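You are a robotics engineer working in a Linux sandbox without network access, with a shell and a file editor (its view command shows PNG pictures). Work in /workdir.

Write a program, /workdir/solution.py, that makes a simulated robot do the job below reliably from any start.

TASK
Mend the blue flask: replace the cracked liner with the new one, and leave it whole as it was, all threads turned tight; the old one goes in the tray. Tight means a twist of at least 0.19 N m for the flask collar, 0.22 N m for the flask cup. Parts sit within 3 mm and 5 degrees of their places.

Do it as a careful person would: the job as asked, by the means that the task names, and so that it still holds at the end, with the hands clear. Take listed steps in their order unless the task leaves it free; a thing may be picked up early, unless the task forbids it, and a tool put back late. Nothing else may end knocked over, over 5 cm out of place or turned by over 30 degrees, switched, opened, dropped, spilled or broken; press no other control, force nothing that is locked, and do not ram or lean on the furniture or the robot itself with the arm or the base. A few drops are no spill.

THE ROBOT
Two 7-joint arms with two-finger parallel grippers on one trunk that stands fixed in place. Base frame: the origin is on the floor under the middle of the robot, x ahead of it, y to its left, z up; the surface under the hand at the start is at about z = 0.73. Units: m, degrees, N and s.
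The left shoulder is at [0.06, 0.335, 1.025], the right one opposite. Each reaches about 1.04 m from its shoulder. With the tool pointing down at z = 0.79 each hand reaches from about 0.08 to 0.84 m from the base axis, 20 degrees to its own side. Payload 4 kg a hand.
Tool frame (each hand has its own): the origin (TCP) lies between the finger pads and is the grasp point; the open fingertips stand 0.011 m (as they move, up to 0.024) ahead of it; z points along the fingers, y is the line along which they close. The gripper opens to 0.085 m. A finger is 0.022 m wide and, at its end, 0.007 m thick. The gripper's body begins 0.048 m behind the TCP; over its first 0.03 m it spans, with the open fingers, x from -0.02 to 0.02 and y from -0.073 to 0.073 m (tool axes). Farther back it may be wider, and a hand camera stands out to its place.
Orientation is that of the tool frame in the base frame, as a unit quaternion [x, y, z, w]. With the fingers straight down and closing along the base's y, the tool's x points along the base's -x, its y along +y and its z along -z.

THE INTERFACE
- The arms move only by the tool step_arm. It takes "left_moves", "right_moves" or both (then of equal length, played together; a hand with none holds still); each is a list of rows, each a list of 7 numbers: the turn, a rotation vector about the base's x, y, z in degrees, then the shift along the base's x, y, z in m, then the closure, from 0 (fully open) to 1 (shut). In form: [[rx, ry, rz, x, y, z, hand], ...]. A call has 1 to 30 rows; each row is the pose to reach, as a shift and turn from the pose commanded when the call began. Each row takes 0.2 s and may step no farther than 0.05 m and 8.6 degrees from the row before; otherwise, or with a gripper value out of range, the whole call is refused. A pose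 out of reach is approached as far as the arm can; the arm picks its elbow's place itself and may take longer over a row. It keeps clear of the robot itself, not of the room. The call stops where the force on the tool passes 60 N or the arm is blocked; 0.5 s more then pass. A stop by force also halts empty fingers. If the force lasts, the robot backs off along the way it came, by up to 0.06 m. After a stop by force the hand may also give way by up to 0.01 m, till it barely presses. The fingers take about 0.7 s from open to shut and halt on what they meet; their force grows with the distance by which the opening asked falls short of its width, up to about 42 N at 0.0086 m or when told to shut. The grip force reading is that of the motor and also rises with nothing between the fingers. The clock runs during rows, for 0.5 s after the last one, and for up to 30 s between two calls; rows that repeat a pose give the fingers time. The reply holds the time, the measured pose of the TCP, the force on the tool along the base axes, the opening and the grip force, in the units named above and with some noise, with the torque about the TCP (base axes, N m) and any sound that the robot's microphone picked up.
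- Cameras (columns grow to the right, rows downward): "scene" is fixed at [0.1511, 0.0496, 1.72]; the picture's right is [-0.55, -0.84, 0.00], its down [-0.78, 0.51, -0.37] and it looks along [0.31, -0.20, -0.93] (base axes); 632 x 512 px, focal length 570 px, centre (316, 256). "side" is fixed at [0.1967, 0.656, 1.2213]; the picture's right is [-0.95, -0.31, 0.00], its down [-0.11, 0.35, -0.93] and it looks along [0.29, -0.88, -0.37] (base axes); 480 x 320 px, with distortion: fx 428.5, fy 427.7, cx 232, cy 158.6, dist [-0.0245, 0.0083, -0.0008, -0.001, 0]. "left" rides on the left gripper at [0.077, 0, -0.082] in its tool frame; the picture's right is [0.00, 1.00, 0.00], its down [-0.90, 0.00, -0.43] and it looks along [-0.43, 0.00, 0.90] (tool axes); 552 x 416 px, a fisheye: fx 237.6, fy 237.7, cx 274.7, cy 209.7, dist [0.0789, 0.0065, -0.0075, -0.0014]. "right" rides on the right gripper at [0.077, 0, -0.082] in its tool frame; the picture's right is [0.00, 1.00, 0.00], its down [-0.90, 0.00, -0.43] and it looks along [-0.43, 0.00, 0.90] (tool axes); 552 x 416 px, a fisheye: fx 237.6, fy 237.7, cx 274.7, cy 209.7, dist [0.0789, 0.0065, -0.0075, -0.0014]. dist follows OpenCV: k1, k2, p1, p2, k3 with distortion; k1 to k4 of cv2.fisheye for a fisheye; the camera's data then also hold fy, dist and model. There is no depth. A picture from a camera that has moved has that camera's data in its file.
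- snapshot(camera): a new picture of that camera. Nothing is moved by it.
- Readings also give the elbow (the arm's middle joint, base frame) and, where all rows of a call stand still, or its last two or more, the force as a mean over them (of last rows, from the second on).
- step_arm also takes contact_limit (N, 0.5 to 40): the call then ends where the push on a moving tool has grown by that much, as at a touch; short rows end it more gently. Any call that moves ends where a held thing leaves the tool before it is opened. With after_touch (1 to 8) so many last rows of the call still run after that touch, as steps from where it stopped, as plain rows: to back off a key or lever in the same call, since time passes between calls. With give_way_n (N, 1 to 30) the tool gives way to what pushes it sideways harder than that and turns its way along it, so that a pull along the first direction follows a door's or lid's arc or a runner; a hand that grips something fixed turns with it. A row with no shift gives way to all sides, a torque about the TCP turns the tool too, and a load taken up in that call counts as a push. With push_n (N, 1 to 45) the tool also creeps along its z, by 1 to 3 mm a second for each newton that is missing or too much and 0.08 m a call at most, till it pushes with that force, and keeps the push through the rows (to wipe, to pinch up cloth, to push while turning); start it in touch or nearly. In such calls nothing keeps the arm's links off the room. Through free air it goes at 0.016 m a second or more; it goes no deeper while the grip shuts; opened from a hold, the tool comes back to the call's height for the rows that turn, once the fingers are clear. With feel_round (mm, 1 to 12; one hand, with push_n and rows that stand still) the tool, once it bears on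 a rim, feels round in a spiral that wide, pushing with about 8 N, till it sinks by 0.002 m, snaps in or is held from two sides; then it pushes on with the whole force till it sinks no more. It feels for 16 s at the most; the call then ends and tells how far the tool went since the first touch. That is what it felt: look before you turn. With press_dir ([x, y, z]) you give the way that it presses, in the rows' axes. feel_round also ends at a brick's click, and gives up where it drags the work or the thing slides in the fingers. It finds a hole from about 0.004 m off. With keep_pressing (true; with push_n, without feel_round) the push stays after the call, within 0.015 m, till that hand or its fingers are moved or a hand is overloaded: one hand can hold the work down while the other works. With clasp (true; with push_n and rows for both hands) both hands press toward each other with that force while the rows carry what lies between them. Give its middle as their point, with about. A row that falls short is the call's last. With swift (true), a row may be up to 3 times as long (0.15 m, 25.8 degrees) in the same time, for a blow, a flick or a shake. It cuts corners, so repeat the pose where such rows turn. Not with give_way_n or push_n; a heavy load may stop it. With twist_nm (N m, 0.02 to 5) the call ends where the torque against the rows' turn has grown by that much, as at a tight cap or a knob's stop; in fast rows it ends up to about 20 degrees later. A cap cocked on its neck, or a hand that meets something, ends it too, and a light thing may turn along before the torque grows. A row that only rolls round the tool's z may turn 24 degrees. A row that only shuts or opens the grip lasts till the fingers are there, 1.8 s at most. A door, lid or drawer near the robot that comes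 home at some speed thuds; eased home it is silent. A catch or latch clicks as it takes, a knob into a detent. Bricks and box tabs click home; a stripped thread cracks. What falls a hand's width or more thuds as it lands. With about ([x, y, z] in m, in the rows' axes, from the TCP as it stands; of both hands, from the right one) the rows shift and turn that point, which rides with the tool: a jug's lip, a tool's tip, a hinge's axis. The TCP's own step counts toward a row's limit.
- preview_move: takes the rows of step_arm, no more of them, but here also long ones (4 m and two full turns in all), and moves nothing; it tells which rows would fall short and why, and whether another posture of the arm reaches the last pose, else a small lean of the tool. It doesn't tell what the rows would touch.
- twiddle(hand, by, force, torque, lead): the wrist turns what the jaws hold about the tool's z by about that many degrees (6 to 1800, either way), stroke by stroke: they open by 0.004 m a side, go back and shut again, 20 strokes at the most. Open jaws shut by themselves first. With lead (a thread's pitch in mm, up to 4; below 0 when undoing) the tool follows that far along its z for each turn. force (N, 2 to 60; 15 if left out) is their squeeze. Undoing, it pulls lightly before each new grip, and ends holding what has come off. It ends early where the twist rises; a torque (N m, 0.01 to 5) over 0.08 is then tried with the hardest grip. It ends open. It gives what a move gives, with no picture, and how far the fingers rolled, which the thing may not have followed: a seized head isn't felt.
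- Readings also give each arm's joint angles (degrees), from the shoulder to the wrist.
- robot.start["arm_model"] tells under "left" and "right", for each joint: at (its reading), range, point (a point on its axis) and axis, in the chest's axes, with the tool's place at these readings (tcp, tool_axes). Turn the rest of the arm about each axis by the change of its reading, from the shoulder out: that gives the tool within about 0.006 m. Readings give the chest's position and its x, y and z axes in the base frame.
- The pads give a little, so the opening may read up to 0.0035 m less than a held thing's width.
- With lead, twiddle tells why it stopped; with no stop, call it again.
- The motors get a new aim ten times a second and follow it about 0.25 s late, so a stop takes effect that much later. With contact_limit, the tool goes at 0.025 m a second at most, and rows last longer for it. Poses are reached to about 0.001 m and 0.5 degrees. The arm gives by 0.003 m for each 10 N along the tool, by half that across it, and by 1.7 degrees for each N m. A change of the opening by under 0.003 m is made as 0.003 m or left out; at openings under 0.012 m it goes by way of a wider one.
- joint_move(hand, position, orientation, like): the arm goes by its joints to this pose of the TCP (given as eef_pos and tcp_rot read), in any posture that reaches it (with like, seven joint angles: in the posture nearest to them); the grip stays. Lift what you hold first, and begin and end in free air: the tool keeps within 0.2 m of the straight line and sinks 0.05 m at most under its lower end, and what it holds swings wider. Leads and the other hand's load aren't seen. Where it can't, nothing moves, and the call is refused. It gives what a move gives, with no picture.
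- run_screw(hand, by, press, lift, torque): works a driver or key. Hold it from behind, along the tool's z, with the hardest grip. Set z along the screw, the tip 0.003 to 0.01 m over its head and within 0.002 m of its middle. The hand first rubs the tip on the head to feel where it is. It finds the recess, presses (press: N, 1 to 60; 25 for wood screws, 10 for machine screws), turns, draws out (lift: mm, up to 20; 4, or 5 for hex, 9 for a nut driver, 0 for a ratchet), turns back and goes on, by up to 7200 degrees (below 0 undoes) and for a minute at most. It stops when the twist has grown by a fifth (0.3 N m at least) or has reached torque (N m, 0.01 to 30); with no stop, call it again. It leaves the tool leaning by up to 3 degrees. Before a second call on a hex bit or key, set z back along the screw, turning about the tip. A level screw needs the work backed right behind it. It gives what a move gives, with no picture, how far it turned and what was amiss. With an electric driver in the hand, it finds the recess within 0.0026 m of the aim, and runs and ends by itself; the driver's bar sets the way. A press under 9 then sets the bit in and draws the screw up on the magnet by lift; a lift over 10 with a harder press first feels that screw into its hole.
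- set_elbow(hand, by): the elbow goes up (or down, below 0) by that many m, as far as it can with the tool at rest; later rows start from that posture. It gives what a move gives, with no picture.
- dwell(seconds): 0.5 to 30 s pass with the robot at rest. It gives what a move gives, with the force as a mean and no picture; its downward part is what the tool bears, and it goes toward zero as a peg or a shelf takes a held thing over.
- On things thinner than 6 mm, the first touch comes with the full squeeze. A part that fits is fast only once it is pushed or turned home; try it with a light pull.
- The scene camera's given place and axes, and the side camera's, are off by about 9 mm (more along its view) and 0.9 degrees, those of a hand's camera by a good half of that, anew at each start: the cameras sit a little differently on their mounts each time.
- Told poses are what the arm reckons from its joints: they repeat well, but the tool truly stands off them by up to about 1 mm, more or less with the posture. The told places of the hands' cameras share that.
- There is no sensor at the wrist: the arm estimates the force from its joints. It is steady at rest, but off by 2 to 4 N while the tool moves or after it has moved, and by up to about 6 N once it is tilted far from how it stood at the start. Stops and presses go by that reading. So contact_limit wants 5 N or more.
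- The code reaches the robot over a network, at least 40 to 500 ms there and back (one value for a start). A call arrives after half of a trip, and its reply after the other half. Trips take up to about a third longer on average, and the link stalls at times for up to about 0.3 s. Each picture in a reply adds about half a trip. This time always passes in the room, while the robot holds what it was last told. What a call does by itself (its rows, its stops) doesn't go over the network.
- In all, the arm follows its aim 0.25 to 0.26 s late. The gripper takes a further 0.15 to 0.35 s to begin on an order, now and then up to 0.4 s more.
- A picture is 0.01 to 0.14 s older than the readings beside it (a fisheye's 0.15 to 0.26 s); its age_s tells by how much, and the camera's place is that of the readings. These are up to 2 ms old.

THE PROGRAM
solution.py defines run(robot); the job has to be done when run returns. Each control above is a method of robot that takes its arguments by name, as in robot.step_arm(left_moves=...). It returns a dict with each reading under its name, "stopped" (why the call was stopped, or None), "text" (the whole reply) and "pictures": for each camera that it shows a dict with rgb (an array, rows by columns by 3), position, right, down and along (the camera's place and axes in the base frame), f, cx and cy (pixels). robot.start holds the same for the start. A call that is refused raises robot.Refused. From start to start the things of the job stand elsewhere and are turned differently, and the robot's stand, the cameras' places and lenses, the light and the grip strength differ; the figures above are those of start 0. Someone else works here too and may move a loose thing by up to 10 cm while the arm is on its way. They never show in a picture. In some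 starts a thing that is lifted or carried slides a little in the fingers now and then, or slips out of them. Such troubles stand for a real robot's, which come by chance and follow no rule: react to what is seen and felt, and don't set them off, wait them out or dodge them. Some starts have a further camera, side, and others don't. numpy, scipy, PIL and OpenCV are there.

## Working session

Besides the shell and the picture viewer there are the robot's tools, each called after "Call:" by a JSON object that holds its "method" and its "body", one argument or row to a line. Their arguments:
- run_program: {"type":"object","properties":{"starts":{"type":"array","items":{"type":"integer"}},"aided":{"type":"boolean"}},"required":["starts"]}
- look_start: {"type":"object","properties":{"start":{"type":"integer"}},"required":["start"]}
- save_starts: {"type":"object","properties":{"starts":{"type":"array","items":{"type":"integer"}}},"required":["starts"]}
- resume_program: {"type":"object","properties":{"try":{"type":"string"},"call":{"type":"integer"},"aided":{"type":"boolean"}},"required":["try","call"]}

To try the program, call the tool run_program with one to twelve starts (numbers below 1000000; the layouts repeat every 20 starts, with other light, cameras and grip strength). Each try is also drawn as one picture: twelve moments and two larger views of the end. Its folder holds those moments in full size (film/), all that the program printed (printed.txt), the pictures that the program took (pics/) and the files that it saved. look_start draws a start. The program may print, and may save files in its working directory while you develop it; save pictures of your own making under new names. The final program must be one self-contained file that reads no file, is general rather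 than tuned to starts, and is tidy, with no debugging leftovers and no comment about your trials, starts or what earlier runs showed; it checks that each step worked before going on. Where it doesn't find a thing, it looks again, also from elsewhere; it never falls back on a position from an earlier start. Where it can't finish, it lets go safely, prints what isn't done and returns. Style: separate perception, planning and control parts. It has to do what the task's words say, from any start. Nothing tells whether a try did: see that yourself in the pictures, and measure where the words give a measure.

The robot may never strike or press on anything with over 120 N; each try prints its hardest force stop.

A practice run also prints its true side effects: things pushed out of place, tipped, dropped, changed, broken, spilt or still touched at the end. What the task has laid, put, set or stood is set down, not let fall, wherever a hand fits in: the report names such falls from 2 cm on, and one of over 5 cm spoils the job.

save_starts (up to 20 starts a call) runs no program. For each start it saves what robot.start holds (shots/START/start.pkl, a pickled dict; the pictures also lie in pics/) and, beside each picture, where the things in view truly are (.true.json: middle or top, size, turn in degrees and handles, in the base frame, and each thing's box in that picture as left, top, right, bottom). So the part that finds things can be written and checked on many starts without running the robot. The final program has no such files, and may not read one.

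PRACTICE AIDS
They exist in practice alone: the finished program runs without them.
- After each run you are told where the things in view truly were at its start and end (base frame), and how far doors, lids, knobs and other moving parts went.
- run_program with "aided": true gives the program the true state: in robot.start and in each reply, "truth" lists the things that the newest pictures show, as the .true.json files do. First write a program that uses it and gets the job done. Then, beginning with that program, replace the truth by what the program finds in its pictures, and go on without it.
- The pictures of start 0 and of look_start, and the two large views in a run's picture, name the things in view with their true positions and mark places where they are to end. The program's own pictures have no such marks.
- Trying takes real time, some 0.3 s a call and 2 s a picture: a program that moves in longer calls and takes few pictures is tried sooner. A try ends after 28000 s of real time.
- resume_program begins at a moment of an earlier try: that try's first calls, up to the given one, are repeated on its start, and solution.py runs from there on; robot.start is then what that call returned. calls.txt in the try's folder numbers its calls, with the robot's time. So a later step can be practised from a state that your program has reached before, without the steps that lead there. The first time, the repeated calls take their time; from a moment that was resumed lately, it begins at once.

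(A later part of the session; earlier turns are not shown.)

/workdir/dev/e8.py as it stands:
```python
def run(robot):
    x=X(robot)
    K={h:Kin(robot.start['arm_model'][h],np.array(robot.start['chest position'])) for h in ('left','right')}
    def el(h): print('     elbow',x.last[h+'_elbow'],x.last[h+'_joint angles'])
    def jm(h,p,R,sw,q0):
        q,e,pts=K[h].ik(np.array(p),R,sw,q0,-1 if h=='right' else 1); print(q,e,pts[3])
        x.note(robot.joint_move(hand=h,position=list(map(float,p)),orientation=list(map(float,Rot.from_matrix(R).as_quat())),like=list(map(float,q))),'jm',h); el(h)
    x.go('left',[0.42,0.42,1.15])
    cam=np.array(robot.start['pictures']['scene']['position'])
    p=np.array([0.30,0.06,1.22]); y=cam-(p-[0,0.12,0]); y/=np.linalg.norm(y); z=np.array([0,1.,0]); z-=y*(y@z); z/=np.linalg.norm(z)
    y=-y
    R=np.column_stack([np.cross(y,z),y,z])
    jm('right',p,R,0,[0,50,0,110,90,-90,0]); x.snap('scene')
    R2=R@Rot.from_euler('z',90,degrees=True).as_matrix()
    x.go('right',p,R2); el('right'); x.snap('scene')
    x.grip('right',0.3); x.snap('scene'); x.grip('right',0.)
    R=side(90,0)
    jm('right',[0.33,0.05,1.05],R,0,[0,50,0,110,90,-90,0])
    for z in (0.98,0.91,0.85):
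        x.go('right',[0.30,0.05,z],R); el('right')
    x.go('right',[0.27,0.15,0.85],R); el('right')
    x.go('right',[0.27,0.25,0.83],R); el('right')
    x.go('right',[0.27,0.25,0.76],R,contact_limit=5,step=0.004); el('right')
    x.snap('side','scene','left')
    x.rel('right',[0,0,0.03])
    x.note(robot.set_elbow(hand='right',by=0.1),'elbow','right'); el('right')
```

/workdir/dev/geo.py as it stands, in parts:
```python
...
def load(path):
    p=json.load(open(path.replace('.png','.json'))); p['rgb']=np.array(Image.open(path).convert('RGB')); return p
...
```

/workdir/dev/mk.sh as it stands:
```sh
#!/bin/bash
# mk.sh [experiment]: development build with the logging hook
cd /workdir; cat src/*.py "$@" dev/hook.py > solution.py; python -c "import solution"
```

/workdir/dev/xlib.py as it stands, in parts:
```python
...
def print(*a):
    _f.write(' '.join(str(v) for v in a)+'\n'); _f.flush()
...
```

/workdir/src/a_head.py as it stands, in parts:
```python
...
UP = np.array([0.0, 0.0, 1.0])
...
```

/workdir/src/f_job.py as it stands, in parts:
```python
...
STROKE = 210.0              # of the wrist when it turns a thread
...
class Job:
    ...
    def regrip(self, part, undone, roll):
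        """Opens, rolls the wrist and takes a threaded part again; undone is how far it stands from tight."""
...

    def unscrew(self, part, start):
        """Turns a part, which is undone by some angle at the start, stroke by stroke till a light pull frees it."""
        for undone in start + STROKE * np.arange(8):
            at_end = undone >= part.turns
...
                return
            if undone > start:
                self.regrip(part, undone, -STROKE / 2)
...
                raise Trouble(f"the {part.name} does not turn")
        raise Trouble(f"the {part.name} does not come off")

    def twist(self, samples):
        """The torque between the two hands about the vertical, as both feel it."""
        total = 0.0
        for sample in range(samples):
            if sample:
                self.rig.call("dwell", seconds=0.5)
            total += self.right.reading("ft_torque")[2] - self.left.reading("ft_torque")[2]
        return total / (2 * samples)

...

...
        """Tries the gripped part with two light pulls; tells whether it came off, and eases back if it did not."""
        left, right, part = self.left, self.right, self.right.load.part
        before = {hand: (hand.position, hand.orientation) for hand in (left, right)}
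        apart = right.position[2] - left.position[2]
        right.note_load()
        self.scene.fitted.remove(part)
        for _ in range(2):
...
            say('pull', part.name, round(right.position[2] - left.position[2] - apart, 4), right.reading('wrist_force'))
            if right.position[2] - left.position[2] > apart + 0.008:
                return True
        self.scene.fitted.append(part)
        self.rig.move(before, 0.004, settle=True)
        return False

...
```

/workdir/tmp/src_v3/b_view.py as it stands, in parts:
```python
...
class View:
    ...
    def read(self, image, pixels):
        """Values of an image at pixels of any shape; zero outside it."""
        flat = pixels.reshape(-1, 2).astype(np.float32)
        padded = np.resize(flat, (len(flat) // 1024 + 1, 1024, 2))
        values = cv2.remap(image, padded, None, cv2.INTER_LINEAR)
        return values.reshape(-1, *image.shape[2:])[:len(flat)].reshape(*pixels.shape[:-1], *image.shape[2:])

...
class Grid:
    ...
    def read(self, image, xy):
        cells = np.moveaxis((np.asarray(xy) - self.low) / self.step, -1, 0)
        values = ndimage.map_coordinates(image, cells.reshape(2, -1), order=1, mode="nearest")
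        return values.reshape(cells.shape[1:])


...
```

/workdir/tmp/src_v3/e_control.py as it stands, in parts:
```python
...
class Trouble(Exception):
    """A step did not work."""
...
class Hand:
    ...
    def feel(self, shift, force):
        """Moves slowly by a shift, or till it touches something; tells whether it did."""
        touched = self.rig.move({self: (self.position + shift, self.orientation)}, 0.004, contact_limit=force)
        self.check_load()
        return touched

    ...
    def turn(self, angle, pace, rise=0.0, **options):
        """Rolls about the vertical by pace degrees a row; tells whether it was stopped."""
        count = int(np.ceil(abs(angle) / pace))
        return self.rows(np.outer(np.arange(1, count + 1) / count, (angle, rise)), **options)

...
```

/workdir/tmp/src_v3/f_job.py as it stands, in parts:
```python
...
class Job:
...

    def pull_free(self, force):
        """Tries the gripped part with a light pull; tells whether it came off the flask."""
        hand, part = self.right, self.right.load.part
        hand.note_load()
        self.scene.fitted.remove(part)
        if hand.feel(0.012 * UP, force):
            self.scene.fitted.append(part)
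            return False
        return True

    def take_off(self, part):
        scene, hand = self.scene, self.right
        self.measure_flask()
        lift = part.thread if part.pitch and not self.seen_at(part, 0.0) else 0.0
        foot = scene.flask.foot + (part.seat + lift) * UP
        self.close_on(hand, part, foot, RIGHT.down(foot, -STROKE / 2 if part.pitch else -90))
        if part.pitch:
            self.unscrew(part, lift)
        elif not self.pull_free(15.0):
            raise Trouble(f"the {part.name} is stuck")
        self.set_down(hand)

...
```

```bash
cd /workdir; python - <<'EOF'
import pickle,glob
s=pickle.load(open(sorted(glob.glob('shots/*/start.pkl'))[0],'rb'))
print([j['range'] for j in s['arm_model']['right']['joints']] if 'joints' in s['arm_model']['right'] else s['arm_model']['right'].keys())
p='src/f_job.py'; s=open(p).read()
a=s.index('    def unscrew(self'); b=s.index('    def twist(self')
s=s[:a]+'''    def unscrew(self, part, start):
        """Turns a part, which is undone by some angle at the start, stroke by stroke till a light pull frees it."""
        for undone in start + STROKE * np.arange(8):
            at_end = undone >= part.turns
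            if at_end and self.pull_free():
                return
            if undone > start:
                self.regrip(part, undone, -STROKE / 2)
            if at_end:      # one that only rests on its thread will not turn back before it has been turned on a little
                self.right.turn(-30, 7.2, push_n=5, twist_nm=0.32)
            if self.right.turn(STROKE, 7.5, part.pitch * STROKE / 360):
                raise Trouble(f"the {part.name} does not turn")
        raise Trouble(f"the {part.name} does not come off")

'''+s[b:]
s=s.replace("def pull_free(self, force):","def pull_free(self):").replace("right.feel(0.012 * UP, force)","right.feel(0.012 * UP, 15.0)").replace("self.pull_free(15.0)","self.pull_free()")
open(p,'w').write(s)
EOF
dev/mk.sh; grep -n "pull_free" src/f_job.py
```

```text
dict_keys(['at', 'range', 'point', 'axis', 'slides', 'tcp', 'tool_axes'])
297:            if at_end and self.pull_free():
346:    def pull_free(self):
370:        elif not self.pull_free():
```

```bash
cd /workdir; python - <<'EOF'
import pickle,glob
s=pickle.load(open(sorted(glob.glob('shots/*/start.pkl'))[0],'rb'))
print(s['arm_model']['right']['range'])
EOF
sed -n 290,305p src/f_job.py; tail -3 solution.py
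```

```text
[[-175.0, 175.0], [-126.0, 126.0], [-175.0, 175.0], [2.0, 145.0], [-175.0, 175.0], [-117.0, 117.0], [-175.0, 175.0]]
        hand.go(foot + part.grip_height * UP, RIGHT.down(foot, roll))
        hand.grip(part, foot)

    def unscrew(self, part, start):
        """Turns a part, which is undone by some angle at the start, stroke by stroke till a light pull frees it."""
        for undone in start + STROKE * np.arange(8):
            at_end = undone >= part.turns
            if at_end and self.pull_free():
                return
            if undone > start:
                self.regrip(part, undone, -STROKE / 2)
            if at_end:      # one that only rests on its thread will not turn back before it has been turned on a little
                self.right.turn(-30, 7.2, push_n=5, twist_nm=0.32)
            if self.right.turn(STROKE, 7.5, part.pitch * STROKE / 360):
                raise Trouble(f"the {part.name} does not turn")
        raise Trouble(f"the {part.name} does not come off")
    np.set_printoptions(precision=4, suppress=True, linewidth=200)
    spy = _Spy(robot); say = spy.say
    _run(spy)
```

Call:
{"method": "run_program", "body": {
  "starts": [220,221,222,223,224,225,226,227,228,229,230,231],
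  "aided": true
}}

```text
start 220: the program ran to its end; ended at 664 s after 308 calls; force stops 0; side effects: none; picture: runs/026_start220/film.png
truly, at the start (base frame, m): flask casing middle [0.593, -0.05, 0.805], turned -63.0 degrees; new liner middle [0.469, 0.129, 0.817], turned -103.0 degrees; flask cup middle [0.593, -0.05, 0.896], turned -63.0 degrees; tray top [0.515, -0.29, 0.734], turned -90.0 degrees
truly, at the end (base frame, m): flask casing middle [0.592, -0.05, 0.805], turned -64.0 degrees; new liner middle [0.592, -0.05, 0.825], turned -125.0 degrees; flask cup middle [0.592, -0.05, 0.896], turned 24.0 degrees; cracked liner middle [0.517, -0.293, 0.821], turned 6.0 degrees; tray top [0.515, -0.29, 0.734], turned -90.0 degrees; lemon box middle [0.565, 0.305, 0.739], turned -4.0 degrees; tray middle [0.515, -0.29, 0.745], turned -90.0 degrees; leaflet middle [0.787, -0.216, 0.863], turned -88.0 degrees; lime box middle [0.585, 0.385, 0.739], turned 3.0 degrees
truly, parts that move: teal mailer right inner wall turns from 90 (shut) to 0 (open) degrees: -0 at the start, -0 to -0 on the way, -0 at the end; teal mailer right wall top turns from 90 (shut) to 0 (open) degrees: -0 at the start, -0 to -0 on the way, -0 at the end; teal mailer right outer wall turns from 90 (shut) to 0 (open) degrees: -0 at the start, -0 to -0 on the way, -0 at the end; teal mailer right front ear turns from 90 (shut) to 0 (open) degrees: -0 at the start, -0 to -0 on the way, -0 at the end; teal mailer right back ear turns from 90 (shut) to 0 (open) degrees: 0 at the start, 0 to 0 on the way, 0 at the end; teal mailer right lid wing turns from 90 (shut) to 0 (open) degrees: 0 at the start, 0 to 0 on the way, 0 at the end
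Done: the flask is mended and the cracked liner is in the tray.

start 221: the program ran to its end; ended at 627 s after 307 calls; force stops 0; side effects: none; picture: runs/026_start221/film.png
truly, at the start (base frame, m): flask casing middle [0.311, 0.143, 0.805], turned -142.0 degrees; new liner middle [0.428, 0.115, 0.817], turned -56.0 degrees; flask cup middle [0.311, 0.143, 0.896], turned -142.0 degrees; tray top [0.464, -0.04, 0.734], turned 83.0 degrees; lemon box middle [0.465, 0.405, 0.739], turned -4.0 degrees; lime box middle [0.485, 0.485, 0.739], turned 3.0 degrees; teal mailer right inner wall middle [0.345, 0.508, 0.731], turned to -0.0 degrees (shut 90.0, open 0.0); teal mailer right back ear middle [0.417, 0.569, 0.731], turned to 0.0 degrees (shut 90.0, open 0.0); teal mailer right wall top middle [0.345, 0.535, 0.731], turned to -0.0 degrees (shut 90.0, open 0.0); teal mailer right lid wing middle [0.493, 0.577, 0.731], turned to 0.0 degrees (shut 90.0, open 0.0); teal mailer right outer wall middle [0.345, 0.562, 0.731], turned to -0.0 degrees (shut 90.0, open 0.0); tray middle [0.464, -0.04, 0.745], turned 83.0 degrees; teal mailer right front ear middle [0.273, 0.569, 0.731], turned to -0.0 degrees (shut 90.0, open 0.0)
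truly, at the end (base frame, m): flask casing middle [0.311, 0.143, 0.805], turned -143.0 degrees; new liner middle [0.311, 0.143, 0.825], turned -108.0 degrees; flask cup middle [0.311, 0.143, 0.896], turned -53.0 degrees; cracked liner middle [0.465, -0.041, 0.821], turned -72.0 degrees; tray top [0.464, -0.04, 0.734], turned 83.0 degrees; lemon box middle [0.465, 0.405, 0.739], turned -4.0 degrees; teal mailer right inner wall middle [0.345, 0.508, 0.731], turned to -0.0 degrees (shut 90.0, open 0.0); teal mailer right wall top middle [0.345, 0.535, 0.731], turned to -0.0 degrees (shut 90.0, open 0.0); lime box middle [0.485, 0.485, 0.739], turned 3.0 degrees; teal mailer right outer wall middle [0.345, 0.562, 0.731], turned to -0.0 degrees (shut 90.0, open 0.0); teal mailer right front ear middle [0.273, 0.569, 0.731], turned to -0.0 degrees (shut 90.0, open 0.0); tray middle [0.464, -0.04, 0.745], turned 83.0 degrees
truly, parts that move: teal mailer right inner wall turns from 90 (shut) to 0 (open) degrees: -0 at the start, -0 to -0 on the way, -0 at the end; teal mailer right back ear turns from 90 (shut) to 0 (open) degrees: 0 at the start, 0 to 0 on the way, 0 at the end; teal mailer right wall top turns from 90 (shut) to 0 (open) degrees: -0 at the start, -0 to -0 on the way, -0 at the end; teal mailer right lid wing turns from 90 (shut) to 0 (open) degrees: 0 at the start, 0 to 0 on the way, 0 at the end; teal mailer right outer wall turns from 90 (shut) to 0 (open) degrees: -0 at the start, -0 to -0 on the way, -0 at the end; teal mailer right front ear turns from 90 (shut) to 0 (open) degrees: -0 at the start, -0 to -0 on the way, -0 at the end; teal mailer front wall turns from 90 (shut) to 0 (open) degrees: 0 at the start, 0 to 0 on the way, 0 at the end
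Done: the flask is mended and the cracked liner is in the tray.

start 222: the program ran to its end; ended at 693 s after 362 calls; force stops 0; side effects: none; picture: runs/026_start222/film.png
truly, at the start (base frame, m): flask casing middle [0.514, 0.096, 0.805], turned -117.0 degrees; new liner middle [0.464, 0.196, 0.817], turned -163.0 degrees; flask cup middle [0.514, 0.096, 0.896], turned -117.0 degrees; tray top [0.415, -0.19, 0.734], turned -90.0 degrees; tray middle [0.415, -0.19, 0.745], turned -90.0 degrees
truly, at the end (base frame, m): flask casing middle [0.515, 0.096, 0.805], turned -123.0 degrees; new liner middle [0.514, 0.096, 0.825], turned 46.0 degrees; flask cup middle [0.515, 0.096, 0.896], turned -32.0 degrees; cracked liner middle [0.418, -0.192, 0.821], turned -48.0 degrees; tray top [0.415, -0.19, 0.734], turned -90.0 degrees; lemon box middle [0.465, 0.405, 0.739], turned -4.0 degrees; leaflet middle [0.75, 0.125, 0.863], turned -96.0 degrees; tray middle [0.415, -0.19, 0.745], turned -90.0 degrees; lime box middle [0.485, 0.485, 0.739], turned 3.0 degrees; teal mailer right inner wall middle [0.345, 0.508, 0.731], turned to -0.0 degrees (shut 90.0, open 0.0); teal mailer right wall top middle [0.345, 0.535, 0.731], turned to -0.0 degrees (shut 90.0, open 0.0); teal mailer right back ear middle [0.417, 0.569, 0.731], turned to 0.0 degrees (shut 90.0, open 0.0)
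truly, parts that move: teal mailer right inner wall turns from 90 (shut) to 0 (open) degrees: -0 at the start, -0 to -0 on the way, -0 at the end; teal mailer right wall top turns from 90 (shut) to 0 (open) degrees: -0 at the start, -0 to -0 on the way, -0 at the end; teal mailer right back ear turns from 90 (shut) to 0 (open) degrees: 0 at the start, 0 to 0 on the way, 0 at the end; teal mailer right lid wing turns from 90 (shut) to 0 (open) degrees: 0 at the start, 0 to 0 on the way, 0 at the end; teal mailer right outer wall turns from 90 (shut) to 0 (open) degrees: -0 at the start, -0 to -0 on the way, -0 at the end; teal mailer right front ear turns from 90 (shut) to 0 (open) degrees: -0 at the start, -0 to -0 on the way, -0 at the end
Done: the flask is mended and the cracked liner is in the tray.

start 223: the program ran to its end; ended at 629 s after 314 calls; force stops 0; side effects: none; picture: runs/026_start223/film.png
truly, at the start (base frame, m): flask casing middle [0.468, -0.076, 0.805], turned -37.0 degrees; new liner middle [0.589, -0.082, 0.817], turned -54.0 degrees; flask cup middle [0.468, -0.076, 0.896], turned -37.0 degrees; tray top [0.465, -0.29, 0.734], turned -90.0 degrees; leaflet middle [0.755, 0.014, 0.863], turned -88.0 degrees; tray middle [0.465, -0.29, 0.745], turned -90.0 degrees; lemon box middle [0.515, 0.305, 0.739], turned -4.0 degrees
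truly, at the end (base frame, m): flask casing middle [0.468, -0.075, 0.805], turned -39.0 degrees; new liner middle [0.468, -0.075, 0.825], turned -160.0 degrees; flask cup middle [0.468, -0.075, 0.896], turned 52.0 degrees; cracked liner middle [0.467, -0.293, 0.821], turned 124.0 degrees; tray top [0.465, -0.29, 0.734], turned -90.0 degrees; leaflet middle [0.755, 0.014, 0.863], turned -88.0 degrees; tray middle [0.465, -0.29, 0.745], turned -90.0 degrees; lemon box middle [0.515, 0.305, 0.739], turned -4.0 degrees; lime box middle [0.535, 0.385, 0.739], turned 3.0 degrees
truly, parts that move: teal mailer right inner wall turns from 90 (shut) to 0 (open) degrees: -0 at the start, -0 to -0 on the way, -0 at the end; teal mailer right wall top turns from 90 (shut) to 0 (open) degrees: -0 at the start, -0 to -0 on the way, -0 at the end; teal mailer right outer wall turns from 90 (shut) to 0 (open) degrees: -0 at the start, -0 to -0 on the way, -0 at the end; teal mailer right back ear turns from 90 (shut) to 0 (open) degrees: 0 at the start, 0 to 0 on the way, 0 at the end; teal mailer right front ear turns from 90 (shut) to 0 (open) degrees: -0 at the start, -0 to -0 on the way, -0 at the end; teal mailer right lid wing turns from 90 (shut) to 0 (open) degrees: 0 at the start, 0 to 0 on the way, 0 at the end
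Done: the flask is mended and the cracked liner is in the tray.

start 224: the program ran to its end; ended at 701 s after 355 calls; force stops 0; side effects: none; picture: runs/026_start224/film.png
truly, at the start (base frame, m): flask casing middle [0.604, 0.167, 0.805], turned -80.0 degrees; new liner middle [0.696, 0.273, 0.817], turned -92.0 degrees; flask cup middle [0.604, 0.167, 0.896], turned -80.0 degrees; tray top [0.477, -0.038, 0.734], turned -168.0 degrees; lemon box middle [0.565, 0.405, 0.739], turned -4.0 degrees; lime box middle [0.585, 0.485, 0.739], turned 3.0 degrees; teal mailer right inner wall middle [0.445, 0.508, 0.731], turned to -0.0 degrees (shut 90.0, open 0.0); teal mailer right wall top middle [0.445, 0.535, 0.731], turned to -0.0 degrees (shut 90.0, open 0.0); teal mailer right outer wall middle [0.445, 0.562, 0.731], turned to -0.0 degrees (shut 90.0, open 0.0); teal mailer right back ear middle [0.517, 0.569, 0.731], turned to 0.0 degrees (shut 90.0, open 0.0); teal mailer right front ear middle [0.373, 0.569, 0.731], turned to -0.0 degrees (shut 90.0, open 0.0); teal mailer right lid wing middle [0.593, 0.577, 0.731], turned to 0.0 degrees (shut 90.0, open 0.0); tray middle [0.477, -0.038, 0.745], turned -168.0 degrees; teal mailer back wall middle [0.519, 0.67, 0.731], turned to -0.0 degrees (shut 90.0, open 0.0)
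truly, at the end (base frame, m): flask casing middle [0.605, 0.166, 0.805], turned -88.0 degrees; new liner middle [0.605, 0.167, 0.825], turned 122.0 degrees; flask cup middle [0.605, 0.166, 0.896], turned 5.0 degrees; cracked liner middle [0.475, -0.039, 0.821], turned -2.0 degrees; tray top [0.477, -0.038, 0.734], turned -168.0 degrees; lemon box middle [0.565, 0.405, 0.739], turned -4.0 degrees; lime box middle [0.585, 0.485, 0.739], turned 3.0 degrees; teal mailer right inner wall middle [0.445, 0.508, 0.731], turned to -0.0 degrees (shut 90.0, open 0.0); teal mailer right wall top middle [0.445, 0.535, 0.731], turned to -0.0 degrees (shut 90.0, open 0.0); teal mailer right lid wing middle [0.593, 0.577, 0.731], turned to 0.0 degrees (shut 90.0, open 0.0); teal mailer right outer wall middle [0.445, 0.562, 0.731], turned to -0.0 degrees (shut 90.0, open 0.0); tray middle [0.477, -0.038, 0.745], turned -168.0 degrees; teal mailer right front ear middle [0.373, 0.569, 0.731], turned to -0.0 degrees (shut 90.0, open 0.0)
truly, parts that move: teal mailer right inner wall turns from 90 (shut) to 0 (open) degrees: -0 at the start, -0 to -0 on the way, -0 at the end; teal mailer right wall top turns from 90 (shut) to 0 (open) degrees: -0 at the start, -0 to -0 on the way, -0 at the end; teal mailer right outer wall turns from 90 (shut) to 0 (open) degrees: -0 at the start, -0 to -0 on the way, -0 at the end; teal mailer right back ear turns from 90 (shut) to 0 (open) degrees: 0 at the start, 0 to 0 on the way, 0 at the end; teal mailer right front ear turns from 90 (shut) to 0 (open) degrees: -0 at the start, -0 to -0 on the way, -0 at the end; teal mailer right lid wing turns from 90 (shut) to 0 (open) degrees: 0 at the start, 0 to 0 on the way, 0 at the end; teal mailer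 back wall turns from 90 (shut) to 0 (open) degrees: -0 at the start, -0 to -0 on the way, -0 at the end; teal mailer tuck flap turns from 90 (shut) to 0 (open) degrees: -0 at the start, -0 to -0 on the way, -0 at the end
Done: the flask is mended and the cracked liner is in the tray.

start 225: the program ran to its end; ended at 606 s after 348 calls; force stops 0; side effects: none; picture: runs/026_start225/film.png
truly, at the start (base frame, m): flask casing middle [0.453, 0.132, 0.805], turned -162.0 degrees; new liner middle [0.33, 0.096, 0.817], turned -113.0 degrees; flask cup middle [0.453, 0.132, 0.896], turned -162.0 degrees; tray top [0.415, -0.19, 0.734], turned -90.0 degrees; tray middle [0.415, -0.19, 0.745], turned -90.0 degrees; lemon box middle [0.465, 0.405, 0.739], turned -4.0 degrees; lime box middle [0.485, 0.485, 0.739], turned 3.0 degrees; leaflet middle [0.672, 0.069, 0.863], turned -96.0 degrees; teal mailer right inner wall middle [0.345, 0.508, 0.731], turned to -0.0 degrees (shut 90.0, open 0.0); teal mailer right wall top middle [0.345, 0.535, 0.731], turned to -0.0 degrees (shut 90.0, open 0.0); teal mailer right back ear middle [0.417, 0.569, 0.731], turned to 0.0 degrees (shut 90.0, open 0.0); teal mailer right outer wall middle [0.345, 0.562, 0.731], turned to -0.0 degrees (shut 90.0, open 0.0)
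truly, at the end (base frame, m): flask casing middle [0.455, 0.132, 0.805], turned -165.0 degrees; new liner middle [0.455, 0.132, 0.825], turned 131.0 degrees; flask cup middle [0.455, 0.132, 0.896], turned -78.0 degrees; cracked liner middle [0.417, -0.189, 0.821], turned 20.0 degrees; lemon box middle [0.465, 0.405, 0.739], turned -4.0 degrees; leaflet middle [0.672, 0.069, 0.863], turned -96.0 degrees; lime box middle [0.485, 0.485, 0.739], turned 3.0 degrees; tray middle [0.415, -0.19, 0.745], turned -90.0 degrees; teal mailer right inner wall middle [0.345, 0.508, 0.731], turned to -0.0 degrees (shut 90.0, open 0.0); teal mailer right wall top middle [0.345, 0.535, 0.731], turned to -0.0 degrees (shut 90.0, open 0.0); teal mailer right outer wall middle [0.345, 0.562, 0.731], turned to -0.0 degrees (shut 90.0, open 0.0); teal mailer right front ear middle [0.272, 0.569, 0.731], turned to -0.0 degrees (shut 90.0, open 0.0)
truly, parts that move: teal mailer right inner wall turns from 90 (shut) to 0 (open) degrees: -0 at the start, -0 to -0 on the way, -0 at the end; teal mailer right wall top turns from 90 (shut) to 0 (open) degrees: -0 at the start, -0 to -0 on the way, -0 at the end; teal mailer right back ear turns from 90 (shut) to 0 (open) degrees: 0 at the start, 0 to 0 on the way, 0 at the end; teal mailer right outer wall turns from 90 (shut) to 0 (open) degrees: -0 at the start, -0 to -0 on the way, -0 at the end; teal mailer right lid wing turns from 90 (shut) to 0 (open) degrees: 0 at the start, 0 to 0 on the way, 0 at the end; teal mailer right front ear turns from 90 (shut) to 0 (open) degrees: -0 at the start, -0 to -0 on the way, -0 at the end
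Done: the flask is mended and the cracked liner is in the tray.

start 226: the program ran to its end; ended at 671 s after 363 calls; force stops 0; side effects: none; picture: runs/026_start226/film.png
truly, at the start (base frame, m): flask casing middle [0.438, 0.033, 0.805], turned -127.0 degrees; new liner middle [0.569, 0.217, 0.817], turned -35.0 degrees; flask cup middle [0.438, 0.033, 0.896], turned -127.0 degrees; tray top [0.565, -0.24, 0.734], turned -90.0 degrees; tray middle [0.565, -0.24, 0.745], turned -90.0 degrees
truly, at the end (base frame, m): flask casing middle [0.438, 0.033, 0.805], turned -136.0 degrees; new liner middle [0.438, 0.033, 0.825], turned -126.0 degrees; flask cup middle [0.438, 0.033, 0.896], turned -41.0 degrees; cracked liner middle [0.569, -0.241, 0.821], turned 24.0 degrees; tray top [0.565, -0.24, 0.734], turned -90.0 degrees; lemon box middle [0.615, 0.355, 0.739], turned -4.0 degrees; tray middle [0.565, -0.24, 0.745], turned -90.0 degrees; teal mailer right inner wall middle [0.495, 0.458, 0.731], turned to -0.0 degrees (shut 90.0, open 0.0); teal mailer right wall top middle [0.495, 0.485, 0.731], turned to -0.0 degrees (shut 90.0, open 0.0); lime box middle [0.635, 0.435, 0.739], turned 3.0 degrees
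truly, parts that move: teal mailer right inner wall turns from 90 (shut) to 0 (open) degrees: -0 at the start, -0 to -0 on the way, -0 at the end; teal mailer right wall top turns from 90 (shut) to 0 (open) degrees: -0 at the start, -0 to -0 on the way, -0 at the end; teal mailer right outer wall turns from 90 (shut) to 0 (open) degrees: -0 at the start, -0 to -0 on the way, -0 at the end; teal mailer right back ear turns from 90 (shut) to 0 (open) degrees: 0 at the start, 0 to 0 on the way, 0 at the end; teal mailer right front ear turns from 90 (shut) to 0 (open) degrees: -0 at the start, -0 to -0 on the way, -0 at the end; teal mailer right lid wing turns from 90 (shut) to 0 (open) degrees: 0 at the start, 0 to 0 on the way, 0 at the end; teal mailer back wall turns from 90 (shut) to 0 (open) degrees: -0 at the start, -0 to -0 on the way, -0 at the end
Done: the flask is mended and the cracked liner is in the tray.

start 227: the program ran to its end; ended at 635 s after 347 calls; force stops 0; side effects: none; picture: runs/026_start227/film.png
truly, at the start (base frame, m): flask casing middle [0.494, 0.02, 0.805], turned -11.0 degrees; new liner middle [0.4, 0.175, 0.817], turned -158.0 degrees; flask cup middle [0.494, 0.02, 0.896], turned -11.0 degrees; tray top [0.415, -0.19, 0.734], turned -90.0 degrees
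truly, at the end (base frame, m): flask casing middle [0.492, 0.021, 0.805], turned -18.0 degrees; new liner middle [0.491, 0.021, 0.825], turned 73.0 degrees; flask cup middle [0.492, 0.021, 0.896], turned 73.0 degrees; cracked liner middle [0.414, -0.193, 0.821], turned 65.0 degrees; tray top [0.415, -0.19, 0.734], turned -90.0 degrees; leaflet middle [0.716, 0.073, 0.863], turned -91.0 degrees; tray middle [0.415, -0.19, 0.745], turned -90.0 degrees; lemon box middle [0.465, 0.405, 0.739], turned -4.0 degrees; lime box middle [0.485, 0.485, 0.739], turned 3.0 degrees
truly, parts that move: teal mailer right inner wall turns from 90 (shut) to 0 (open) degrees: -0 at the start, -0 to -0 on the way, -0 at the end; teal mailer right wall top turns from 90 (shut) to 0 (open) degrees: -0 at the start, -0 to -0 on the way, -0 at the end; teal mailer right outer wall turns from 90 (shut) to 0 (open) degrees: -0 at the start, -0 to -0 on the way, -0 at the end; teal mailer right back ear turns from 90 (shut) to 0 (open) degrees: 0 at the start, 0 to 0 on the way, 0 at the end; teal mailer right lid wing turns from 90 (shut) to 0 (open) degrees: 0 at the start, 0 to 0 on the way, 0 at the end
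Done: the flask is mended and the cracked liner is in the tray.

start 228: the program ran to its end; ended at 783 s after 407 calls; force stops 0; side effects: none; picture: runs/026_start228/film.png
truly, at the start (base frame, m): flask casing middle [0.36, 0.012, 0.805], turned -123.0 degrees; new liner middle [0.416, 0.187, 0.817], turned 169.0 degrees; flask cup middle [0.36, 0.012, 0.896], turned -123.0 degrees; tray top [0.415, -0.19, 0.734], turned -90.0 degrees
truly, at the end (base frame, m): flask casing middle [0.358, 0.012, 0.805], turned -123.0 degrees; new liner middle [0.357, 0.011, 0.825], turned 33.0 degrees; flask cup middle [0.358, 0.012, 0.896], turned -36.0 degrees; cracked liner middle [0.415, -0.192, 0.821], turned -54.0 degrees; tray middle [0.415, -0.19, 0.745], turned -90.0 degrees; lemon box middle [0.465, 0.405, 0.739], turned -4.0 degrees; lime box middle [0.485, 0.485, 0.739], turned 3.0 degrees
truly, parts that move: teal mailer right inner wall turns from 90 (shut) to 0 (open) degrees: -0 at the start, -0 to -0 on the way, -0 at the end; teal mailer right wall top turns from 90 (shut) to 0 (open) degrees: -0 at the start, -0 to -0 on the way, -0 at the end; teal mailer right outer wall turns from 90 (shut) to 0 (open) degrees: -0 at the start, -0 to -0 on the way, -0 at the end; teal mailer right back ear turns from 90 (shut) to 0 (open) degrees: 0 at the start, 0 to 0 on the way, 0 at the end; teal mailer right lid wing turns from 90 (shut) to 0 (open) degrees: 0 at the start, 0 to 0 on the way, 0 at the end; teal mailer right front ear turns from 90 (shut) to 0 (open) degrees: -0 at the start, -0 to -0 on the way, -0 at the end
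Trouble: the cracked liner has slipped out of the right hand.
Done: the flask is mended and the cracked liner is in the tray.

start 229: the program ran to its end; ended at 584 s after 304 calls; force stops 0; side effects: none; picture: runs/026_start229/film.png
truly, at the start (base frame, m): flask casing middle [0.416, 0.104, 0.805], turned -72.0 degrees; new liner middle [0.551, 0.118, 0.817], turned -117.0 degrees; flask cup middle [0.416, 0.104, 0.896], turned -72.0 degrees; tray top [0.515, -0.19, 0.734], turned -90.0 degrees; lemon box middle [0.565, 0.405, 0.739], turned -4.0 degrees; teal mailer right inner wall middle [0.445, 0.508, 0.731], turned to -0.0 degrees (shut 90.0, open 0.0); lime box middle [0.585, 0.485, 0.739], turned 3.0 degrees; teal mailer right wall top middle [0.445, 0.535, 0.731], turned to -0.0 degrees (shut 90.0, open 0.0); teal mailer right outer wall middle [0.445, 0.562, 0.731], turned to -0.0 degrees (shut 90.0, open 0.0)
truly, at the end (base frame, m): flask casing middle [0.416, 0.106, 0.805], turned -72.0 degrees; new liner middle [0.416, 0.105, 0.825], turned 124.0 degrees; flask cup middle [0.416, 0.106, 0.896], turned 13.0 degrees; cracked liner middle [0.517, -0.19, 0.821], turned -15.0 degrees; tray top [0.515, -0.19, 0.734], turned -90.0 degrees; lemon box middle [0.565, 0.405, 0.739], turned -4.0 degrees; tray middle [0.515, -0.19, 0.745], turned -90.0 degrees; teal mailer right inner wall middle [0.445, 0.508, 0.731], turned to -0.0 degrees (shut 90.0, open 0.0); teal mailer right wall top middle [0.445, 0.535, 0.731], turned to -0.0 degrees (shut 90.0, open 0.0); lime box middle [0.585, 0.485, 0.739], turned 3.0 degrees; teal mailer right outer wall middle [0.445, 0.562, 0.731], turned to -0.0 degrees (shut 90.0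, open 0.0); teal mailer right front ear middle [0.373, 0.569, 0.731], turned to -0.0 degrees (shut 90.0, open 0.0)
truly, parts that move: teal mailer right inner wall turns from 90 (shut) to 0 (open) degrees: -0 at the start, -0 to -0 on the way, -0 at the end; teal mailer right wall top turns from 90 (shut) to 0 (open) degrees: -0 at the start, -0 to -0 on the way, -0 at the end; teal mailer right outer wall turns from 90 (shut) to 0 (open) degrees: -0 at the start, -0 to -0 on the way, -0 at the end; teal mailer right front ear turns from 90 (shut) to 0 (open) degrees: -0 at the start, -0 to -0 on the way, -0 at the end
Done: the flask is mended and the cracked liner is in the tray.

start 230: the program ran to its end; ended at 778 s after 375 calls; force stops 0; side effects: none; picture: runs/026_start230/film.png
truly, at the start (base frame, m): flask casing middle [0.385, 0.064, 0.805], turned -71.0 degrees; new liner middle [0.482, 0.164, 0.817], turned -47.0 degrees; flask cup middle [0.385, 0.064, 0.896], turned -71.0 degrees; tray top [0.468, -0.137, 0.734], turned -27.0 degrees; lemon box middle [0.465, 0.305, 0.739], turned -4.0 degrees; lime box middle [0.485, 0.385, 0.739], turned 3.0 degrees; teal mailer right inner wall middle [0.345, 0.408, 0.731], turned to -0.0 degrees (shut 90.0, open 0.0); teal mailer right lid wing middle [0.493, 0.477, 0.731], turned to 0.0 degrees (shut 90.0, open 0.0); teal mailer right back ear middle [0.417, 0.469, 0.731], turned to 0.0 degrees (shut 90.0, open 0.0); teal mailer right wall top middle [0.345, 0.435, 0.731], turned to -0.0 degrees (shut 90.0, open 0.0); tray middle [0.468, -0.137, 0.745], turned -27.0 degrees; teal mailer right outer wall middle [0.345, 0.462, 0.731], turned to -0.0 degrees (shut 90.0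, open 0.0)
truly, at the end (base frame, m): flask casing middle [0.381, 0.069, 0.805], turned -73.0 degrees; new liner middle [0.382, 0.069, 0.825], turned -180.0 degrees; flask cup middle [0.381, 0.069, 0.896], turned 29.0 degrees; cracked liner middle [0.469, -0.137, 0.821], turned -10.0 degrees; tray top [0.468, -0.137, 0.734], turned -27.0 degrees; lemon box middle [0.465, 0.305, 0.739], turned -4.0 degrees; lime box middle [0.485, 0.385, 0.739], turned 3.0 degrees; teal mailer right inner wall middle [0.345, 0.408, 0.731], turned to -0.0 degrees (shut 90.0, open 0.0); teal mailer right wall top middle [0.345, 0.435, 0.731], turned to -0.0 degrees (shut 90.0, open 0.0); teal mailer right back ear middle [0.417, 0.469, 0.731], turned to 0.0 degrees (shut 90.0, open 0.0); tray middle [0.468, -0.137, 0.745], turned -27.0 degrees; teal mailer right outer wall middle [0.345, 0.462, 0.731], turned to -0.0 degrees (shut 90.0, open 0.0); teal mailer right lid wing middle [0.493, 0.477, 0.731], turned to 0.0 degrees (shut 90.0, open 0.0); teal mailer right front ear middle [0.273, 0.469, 0.731], turned to -0.0 degrees (shut 90.0, open 0.0)
truly, parts that move: teal mailer right inner wall turns from 90 (shut) to 0 (open) degrees: -0 at the start, -0 to -0 on the way, -0 at the end; teal mailer right lid wing turns from 90 (shut) to 0 (open) degrees: 0 at the start, 0 to 0 on the way, 0 at the end; teal mailer right back ear turns from 90 (shut) to 0 (open) degrees: 0 at the start, 0 to 0 on the way, 0 at the end; teal mailer right wall top turns from 90 (shut) to 0 (open) degrees: -0 at the start, -0 to -0 on the way, -0 at the end; teal mailer right outer wall turns from 90 (shut) to 0 (open) degrees: -0 at the start, -0 to -0 on the way, -0 at the end; teal mailer right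 front ear turns from 90 (shut) to 0 (open) degrees: -0 at the start, -0 to -0 on the way, -0 at the end; teal mailer lid turns from 90 (shut) to 0 (open) degrees: -0 at the start, -0 to -0 on the way, -0 at the end; teal mailer back wall turns from 90 (shut) to 0 (open) degrees: -0 at the start, -0 to -0 on the way, -0 at the end
Trouble: the flask has moved in the left hand.
Done: the flask is mended and the cracked liner is in the tray.

start 231: the program ran to its end; ended at 742 s after 370 calls; force stops 0; side effects: none; picture: runs/026_start231/film.png
truly, at the start (base frame, m): flask casing middle [0.618, 0.045, 0.805], turned -73.0 degrees; new liner middle [0.496, 0.075, 0.817], turned 47.0 degrees; flask cup middle [0.618, 0.045, 0.896], turned -73.0 degrees; tray top [0.515, -0.19, 0.734], turned -90.0 degrees; tray middle [0.515, -0.19, 0.745], turned -90.0 degrees
truly, at the end (base frame, m): flask casing middle [0.619, 0.045, 0.805], turned -89.0 degrees; new liner middle [0.619, 0.045, 0.825], turned -95.0 degrees; flask cup middle [0.619, 0.045, 0.896], turned -5.0 degrees; cracked liner middle [0.518, -0.191, 0.821], turned 92.0 degrees; tray top [0.515, -0.19, 0.734], turned -90.0 degrees; leaflet middle [0.847, 0.014, 0.863], turned -95.0 degrees; lemon box middle [0.565, 0.405, 0.739], turned -4.0 degrees; tray middle [0.515, -0.19, 0.745], turned -90.0 degrees; lime box middle [0.585, 0.485, 0.739], turned 3.0 degrees
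truly, parts that move: teal mailer right inner wall turns from 90 (shut) to 0 (open) degrees: -0 at the start, -0 to -0 on the way, -0 at the end; teal mailer right wall top turns from 90 (shut) to 0 (open) degrees: -0 at the start, -0 to -0 on the way, -0 at the end; teal mailer right outer wall turns from 90 (shut) to 0 (open) degrees: -0 at the start, -0 to -0 on the way, -0 at the end
Done: the flask is mended and the cracked liner is in the tray.
```

```bash
cd /workdir; python dev/t20.py 026 | awk '{print $1,$2,$(NF-3),$(NF-2),$NF}' | paste - - ; python dev/jumps.py 026 | cut -c1-200 | head -40; python dev/show.py 026_start230 | grep -E "slide|TROUBLE|height|seat" | cut -c1-120 | head -30
```

```text
220 collar 28(-736) 88(-735) 0.887	220 cup 66(-540) 117(-541) 0.896
221 collar 50(-721) 88(-720) 0.887	221 cup 71(-541) 105(-541) 0.896
222 collar 50(-721) 63(-721) 0.887	222 cup 68(-540) 56(-539) 0.896
223 collar 40(-721) 81(-721) 0.887	223 cup 68(-541) 105(-541) 0.896
224 collar 74(-721) 84(-721) 0.887	224 cup 41(-541) 61(-541) 0.896
225 collar 46(-721) 81(-721) 0.887	225 cup 72(-540) 67(-540) 0.896
226 collar 46(-720) 53(-720) 0.887	226 cup 55(-539) 69(-540) 0.896
227 collar 44(-719) 60(-720) 0.887	227 cup 22(-540) 51(-540) 0.896
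228 collar 48(-721) 62(-721) 0.887	228 cup 66(-541) 108(-540) 0.896
229 collar 21(-720) 77(-720) 0.887	229 cup 64(-541) 76(-541) 0.896
230 collar 50(-721) 79(-722) 0.887	230 cup 54(-540) 114(-540) 0.896
231 collar 31(-720) 47(-721) 0.887	231 cup 47(-540) 48(-540) 0.896
026_start220 elbow y -0.371
026_start221 elbow y -0.4152
  159 put_on/carry/bring SLIDE new liner [ 0.    -0.001  0.008]
  241 put_on/carry/bring SLIDE flask stopper [0.001 0.    0.004]
026_start222 elbow y -0.3451
026_start223 elbow y -0.5129
  229 put_on/pick_up/locate JUMP flask stopper [ 0.341 -0.119  0.745] -> [ 0.294 -0.2    0.745] tilt 0
026_start224 elbow y -0.3852
  263 put_on/pick_up/locate JUMP flask stopper [ 0.561 -0.2    0.745] -> [ 0.59  -0.273  0.745] tilt 0
026_start225 elbow y -0.3449
  252 put_on/pick_up/locate JUMP flask stopper [ 0.321 -0.041  0.745] -> [0.348 0.048 0.745] tilt 0
026_start226 elbow y -0.383
  32 TILT new liner 6
  33 TILT new liner 5
  34 TILT new liner 5
  303 put_on/carry/bring SLIDE flask stopper [-0.004 -0.007  0.001]
  303 put_on/carry/bring SLIDE flask collar [-0.004 -0.006  0.001]
026_start227 elbow y -0.3438
026_start228 elbow y -0.3459
  152 STOP stopped in row 3 (right hand): the held thing left the tool; the commanded pose is now the measured one
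026_start229 elbow y -0.3449
026_start230 elbow y -0.3472
  71 TILT flask casing 4
  71 TILT flask cup 17
  72 TILT flask casing 4
  72 TILT flask cup 17
  73 TILT flask casing 4
  73 TILT flask cup 17
  74 TILT flask casing 4
  74 TILT flask stopper 4
  74 TILT flask collar 4
  74 TILT flask cup 17
  75 TILT flask casing 4
  75 TILT flask stopper 4
026_start231 elbow y -0.349
  162 take_off/set_down/carry SLIDE cracked liner [0.001 0.001 0.008]
30 51s slide new liner -0.5 1.0 0.97
53 98s slide casing 0.0 0.0 1.0
54 98s height cup [-0.0004  0.0009  0.0003] 0.58
74 153s slide cup 3.5 -14.0 0.18
78 158s slide cup -0.5 0.0 0.96
89 181s slide casing 12.5 -5.5 0.31
89 181s TROUBLE the flask has moved in the left hand
131 272s slide casing 0.0 0.0 1.0
140 288s slide stopper 3.0 -8.5 0.9
151 309s slide casing 0.0 0.0 1.0
152 309s height collar [-0.0004 -0.0002 -0.0002] 0.46
178 381s slide collar 0.0 0.0 1.0
190 406s slide casing -0.5 0.5 0.98
200 423s slide cracked liner 0.0 0.0 1.0
211 445s slide casing -0.5 0.5 0.99
223 466s slide new liner 0.0 -0.5 0.97
224 466s slide casing 0.0 0.0 1.0
227 478s seat new liner -0.0001 [-0.0005 -0.0005]
235 491s slide casing 0.0 0.0 1.0
248 516s slide collar 0.0 -0.5 1.0
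249 516s slide casing 0.0 0.0 1.0
250 522s seat collar 0.0001 [0.0006 0.001 ]
291 609s height collar [-0.0002 -0.0005 -0.0004] 0.46
297 619s slide casing 0.0 0.0 1.0
311 646s slide stopper -0.5 1.0 0.95
312 646s slide casing 0.0 0.0 1.0
313 650s seat stopper 0.0001 [0.0001 0.0006]
321 663s slide casing 0.0 0.0 1.0
333 688s slide cup 0.0 0.0 1.0
334 688s slide casing 0.0 0.0 1.0
```

```bash
cd /workdir; python dev/show.py 026_start230 62 92 tcy | cut -c1-190; python dev/t20.py 026_start220
```

```text
62 122s grip/set_gap/rows r [0.3841, 0.0635, 0.905] F [-2.1, 0.6, 0.3] gap 0.0644  
63 |    T | cup (0.385, 0.063, 0.901) t0 y-12
63 129s unscrew/turn/rows r [0.3828, 0.064, 0.9073] F [-1.2, 0.8, 0.5] gap 0.0644  
64 130s regrip/set_gap/rows r [0.3833, 0.0635, 0.9071] F [-0.5, -0.2, 0.6] gap 0.0851  
65 134s regrip/turn/rows r [0.3834, 0.064, 0.907] F [0.2, -1.0, -1.1] gap 0.0851  
66 135s regrip/go/move r [0.3829, 0.0635, 0.907] F [0.2, -0.8, -1.4] gap 0.0851  
67 137s grip/set_gap/rows r [0.3835, 0.0637, 0.9075] F [-0.6, -1.0, 1.8] gap 0.0651  
68 |    T | cup (0.384, 0.063, 0.902) t0 y-161
68 144s unscrew/turn/rows r [0.3831, 0.0643, 0.9089] F [-1.2, -0.1, 0.4] gap 0.0651  
69 144s note cup 0
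70 |    T | cup (0.385, 0.063, 0.915) t0 y-162
70 146s pull_free/feel/move r [0.384, 0.0636, 0.9215] F [-1.4, -0.8, -0.5] gap 0.0651  
70 146s pull cup 0.0126 [-1.4 -0.8 -0.5]
71 |    T | casing (0.384, 0.065, 0.807) t4 y-71 | cup (0.382, 0.064, 0.992) t17 y-161
71 147s bring/go/move r [0.3827, 0.0638, 1.0002] F [-1.1, -0.5, -1.3] gap 0.0651  
72 149s set_down/carry/raise_elbow r [0.3828, 0.0638, 0.9998] F [-0.7, -0.6, -1.5] gap 0.0651  
73 |    T | cup (0.322, -0.06, 0.991) t17 y72
73 153s bring/go/move r [0.3211, -0.0597, 0.999] F [-0.3, 0.3, -1.4] gap 0.0649  
74 |    T | stopper (0.386, 0.058, 0.914) t4 y-75 | collar (0.385, 0.059, 0.889) t4 y-71
74 153s tray 1.0 1.25 Tray(xy=array([ 0.468, -0.138]), yaw=np.int64(63))
74 153s slide cup 3.5 -14.0 0.18
75 |    T | cup (0.323, -0.06, 0.994) t17 y72
75 155s bring/go/move r [0.321, -0.0598, 1.0023] F [0.2, -0.1, -1.5] gap 0.0649  
76 156s set_down/carry/raise_elbow r [0.3212, -0.0599, 1.0022] F [-0.3, -0.2, -1.7] gap 0.0649  
77 |    T | cup (0.322, -0.058, 0.995) t3 y85
77 158s bring/go/move r [0.3196, -0.0595, 1.0032] F [-0.9, -0.1, 0.3] gap 0.0649  
78 158s tray 0.99 1.24 Tray(xy=array([ 0.468, -0.138]), yaw=np.int64(63))
78 158s slide cup -0.5 0.0 0.96
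79 |    T | cup (0.322, -0.059, 0.812) t4 y86
79 162s bring/go/move r [0.3196, -0.0606, 0.8201] F [-0.1, -0.3, 1.0] gap 0.0649  
80 |    T | cup (0.323, -0.058, 0.771) t0 y85
80 165s lower/feel/move r [0.3203, -0.0594, 0.7787] F [0.3, 0.3, -0.4] gap 0.0649 stopped in row 13 (right hand): the force on the tool changed by as mu 
80 165s down cup [ 0.0006  0.0008 -0.0015]
81 167s let_go/set_gap/rows r [0.3205, -0.0599, 0.7791] F [-0.4, 0.0, 0.2] gap 0.0849  
82 169s let_go/go/move r [0.3203, -0.0608, 1.0002] F [-1.3, -0.8, -0.7] gap 0.0849  
83 173s fly/go/move r [0.383, 0.0652, 1.0002] F [-1.4, -0.7, -0.1] gap 0.0849  
84 174s fly/go/move r [0.3836, 0.0638, 0.9901] F [-1.2, -0.2, 1.2] gap 0.0849  
86 179s fly/go/move r [0.3824, 0.0646, 0.9906] F [-0.2, -0.3, -1.2] gap 0.0849  
87 181s fly/go/move r [0.3823, 0.0645, 0.9907] F [-0.9, -0.8, -0.5] gap 0.0849  
89 |    T | cracked liner (0.384, 0.063, 0.827) t4 y-72
89 181s slide casing 12.5 -5.5 0.31
89 181s TROUBLE the flask has moved in the left hand
90 183s let_go/go/move r [0.3824, 0.0642, 1.0306] F [-0.2, 0.0, -0.1] gap 0.0849  
91 186s clear_hands/go/move r [0.4003, -0.2602, 1.0999] F [-0.5, -0.2, -2.1] gap 0.0849  
92 |    T | casing (0.383, 0.069, 0.805) t0 y-71 | stopper (0.383, 0.069, 0.912) t0 y-73 | collar (0.383, 0.069, 0.887) t0 y-71 | cracked liner (0.383, 0.069, 0.825) t0 y-73
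92 188s release_flask/set_gap/rows l [0.3841, 0.0632, 0.8156] F [1.6, 0.3, -2.1] gap 0.0849  
220 collar T-18 28(-736) 88(-735) z 0.887
220 cup T-4 25(-534) 39(-536) 53(-537) 33(-539) 38(-540) 66(-540) 117(-541) z 0.896
```

```bash
cd /workdir; python - <<'EOF'
import json,glob,os
n=0
for d in sorted(glob.glob('runs/0*')):
    f=d+'/calls.jsonl'
    if not os.path.exists(f): continue
    txt=open(f).read()
    if 'put_on' not in txt: continue
    n+=1
    if 'left the tool' not in txt: continue
    L=[json.loads(l) for l in txt.splitlines()]; L=[c for c in L if c['call']!='say']
    for i,c in enumerate(L):
        s=c['reply'].get('stopped') or ''
        if 'left the tool' in s:
            h='left' if 'left hand' in s else 'right'
            j=i-1
            while not(L[j]['call']=='step_arm' and 'grip' in L[j].get('stack',[])) and j>0: j-=1
            g=L[j]['reply']; r=c['reply']
            print(d[5:],c['n'],'/'.join(c.get('stack',[])[1:4]),'gap',g.get(h+'_finger_gap'),'dt %.1f'%(r['time_s']-g['time_s']),'d',[round(a-b,3) for a,b in zip(r[h+'_eef_pos'],g[h+'_eef_pos'])],r.get('sound') or '')
print(n)
EOF
```

```text
021_start162 28 take_hold/set_down/carry gap 0.0329 dt 2.1 d [0.001, -0.001, 0.018] 
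021_start168 238 take_off/set_down/carry gap 0.0329 dt 2.8 d [-0.0, -0.0, 0.081] 
021_start171 302 put_on/carry/bring gap 0.032 dt 1.5 d [0.0, 0.001, 0.078] 
021_start171 655 put_on/carry/bring gap 0.0376 dt 5.9 d [0.058, -0.046, 0.207] 
022_start182 80 take_off/set_down/carry gap 0.0651 dt 9.6 d [-0.0, 0.001, 0.092] 
026_start228 152 take_off/set_down/carry gap 0.0321 dt 3.0 d [0.0, 0.001, 0.066] 
63
```

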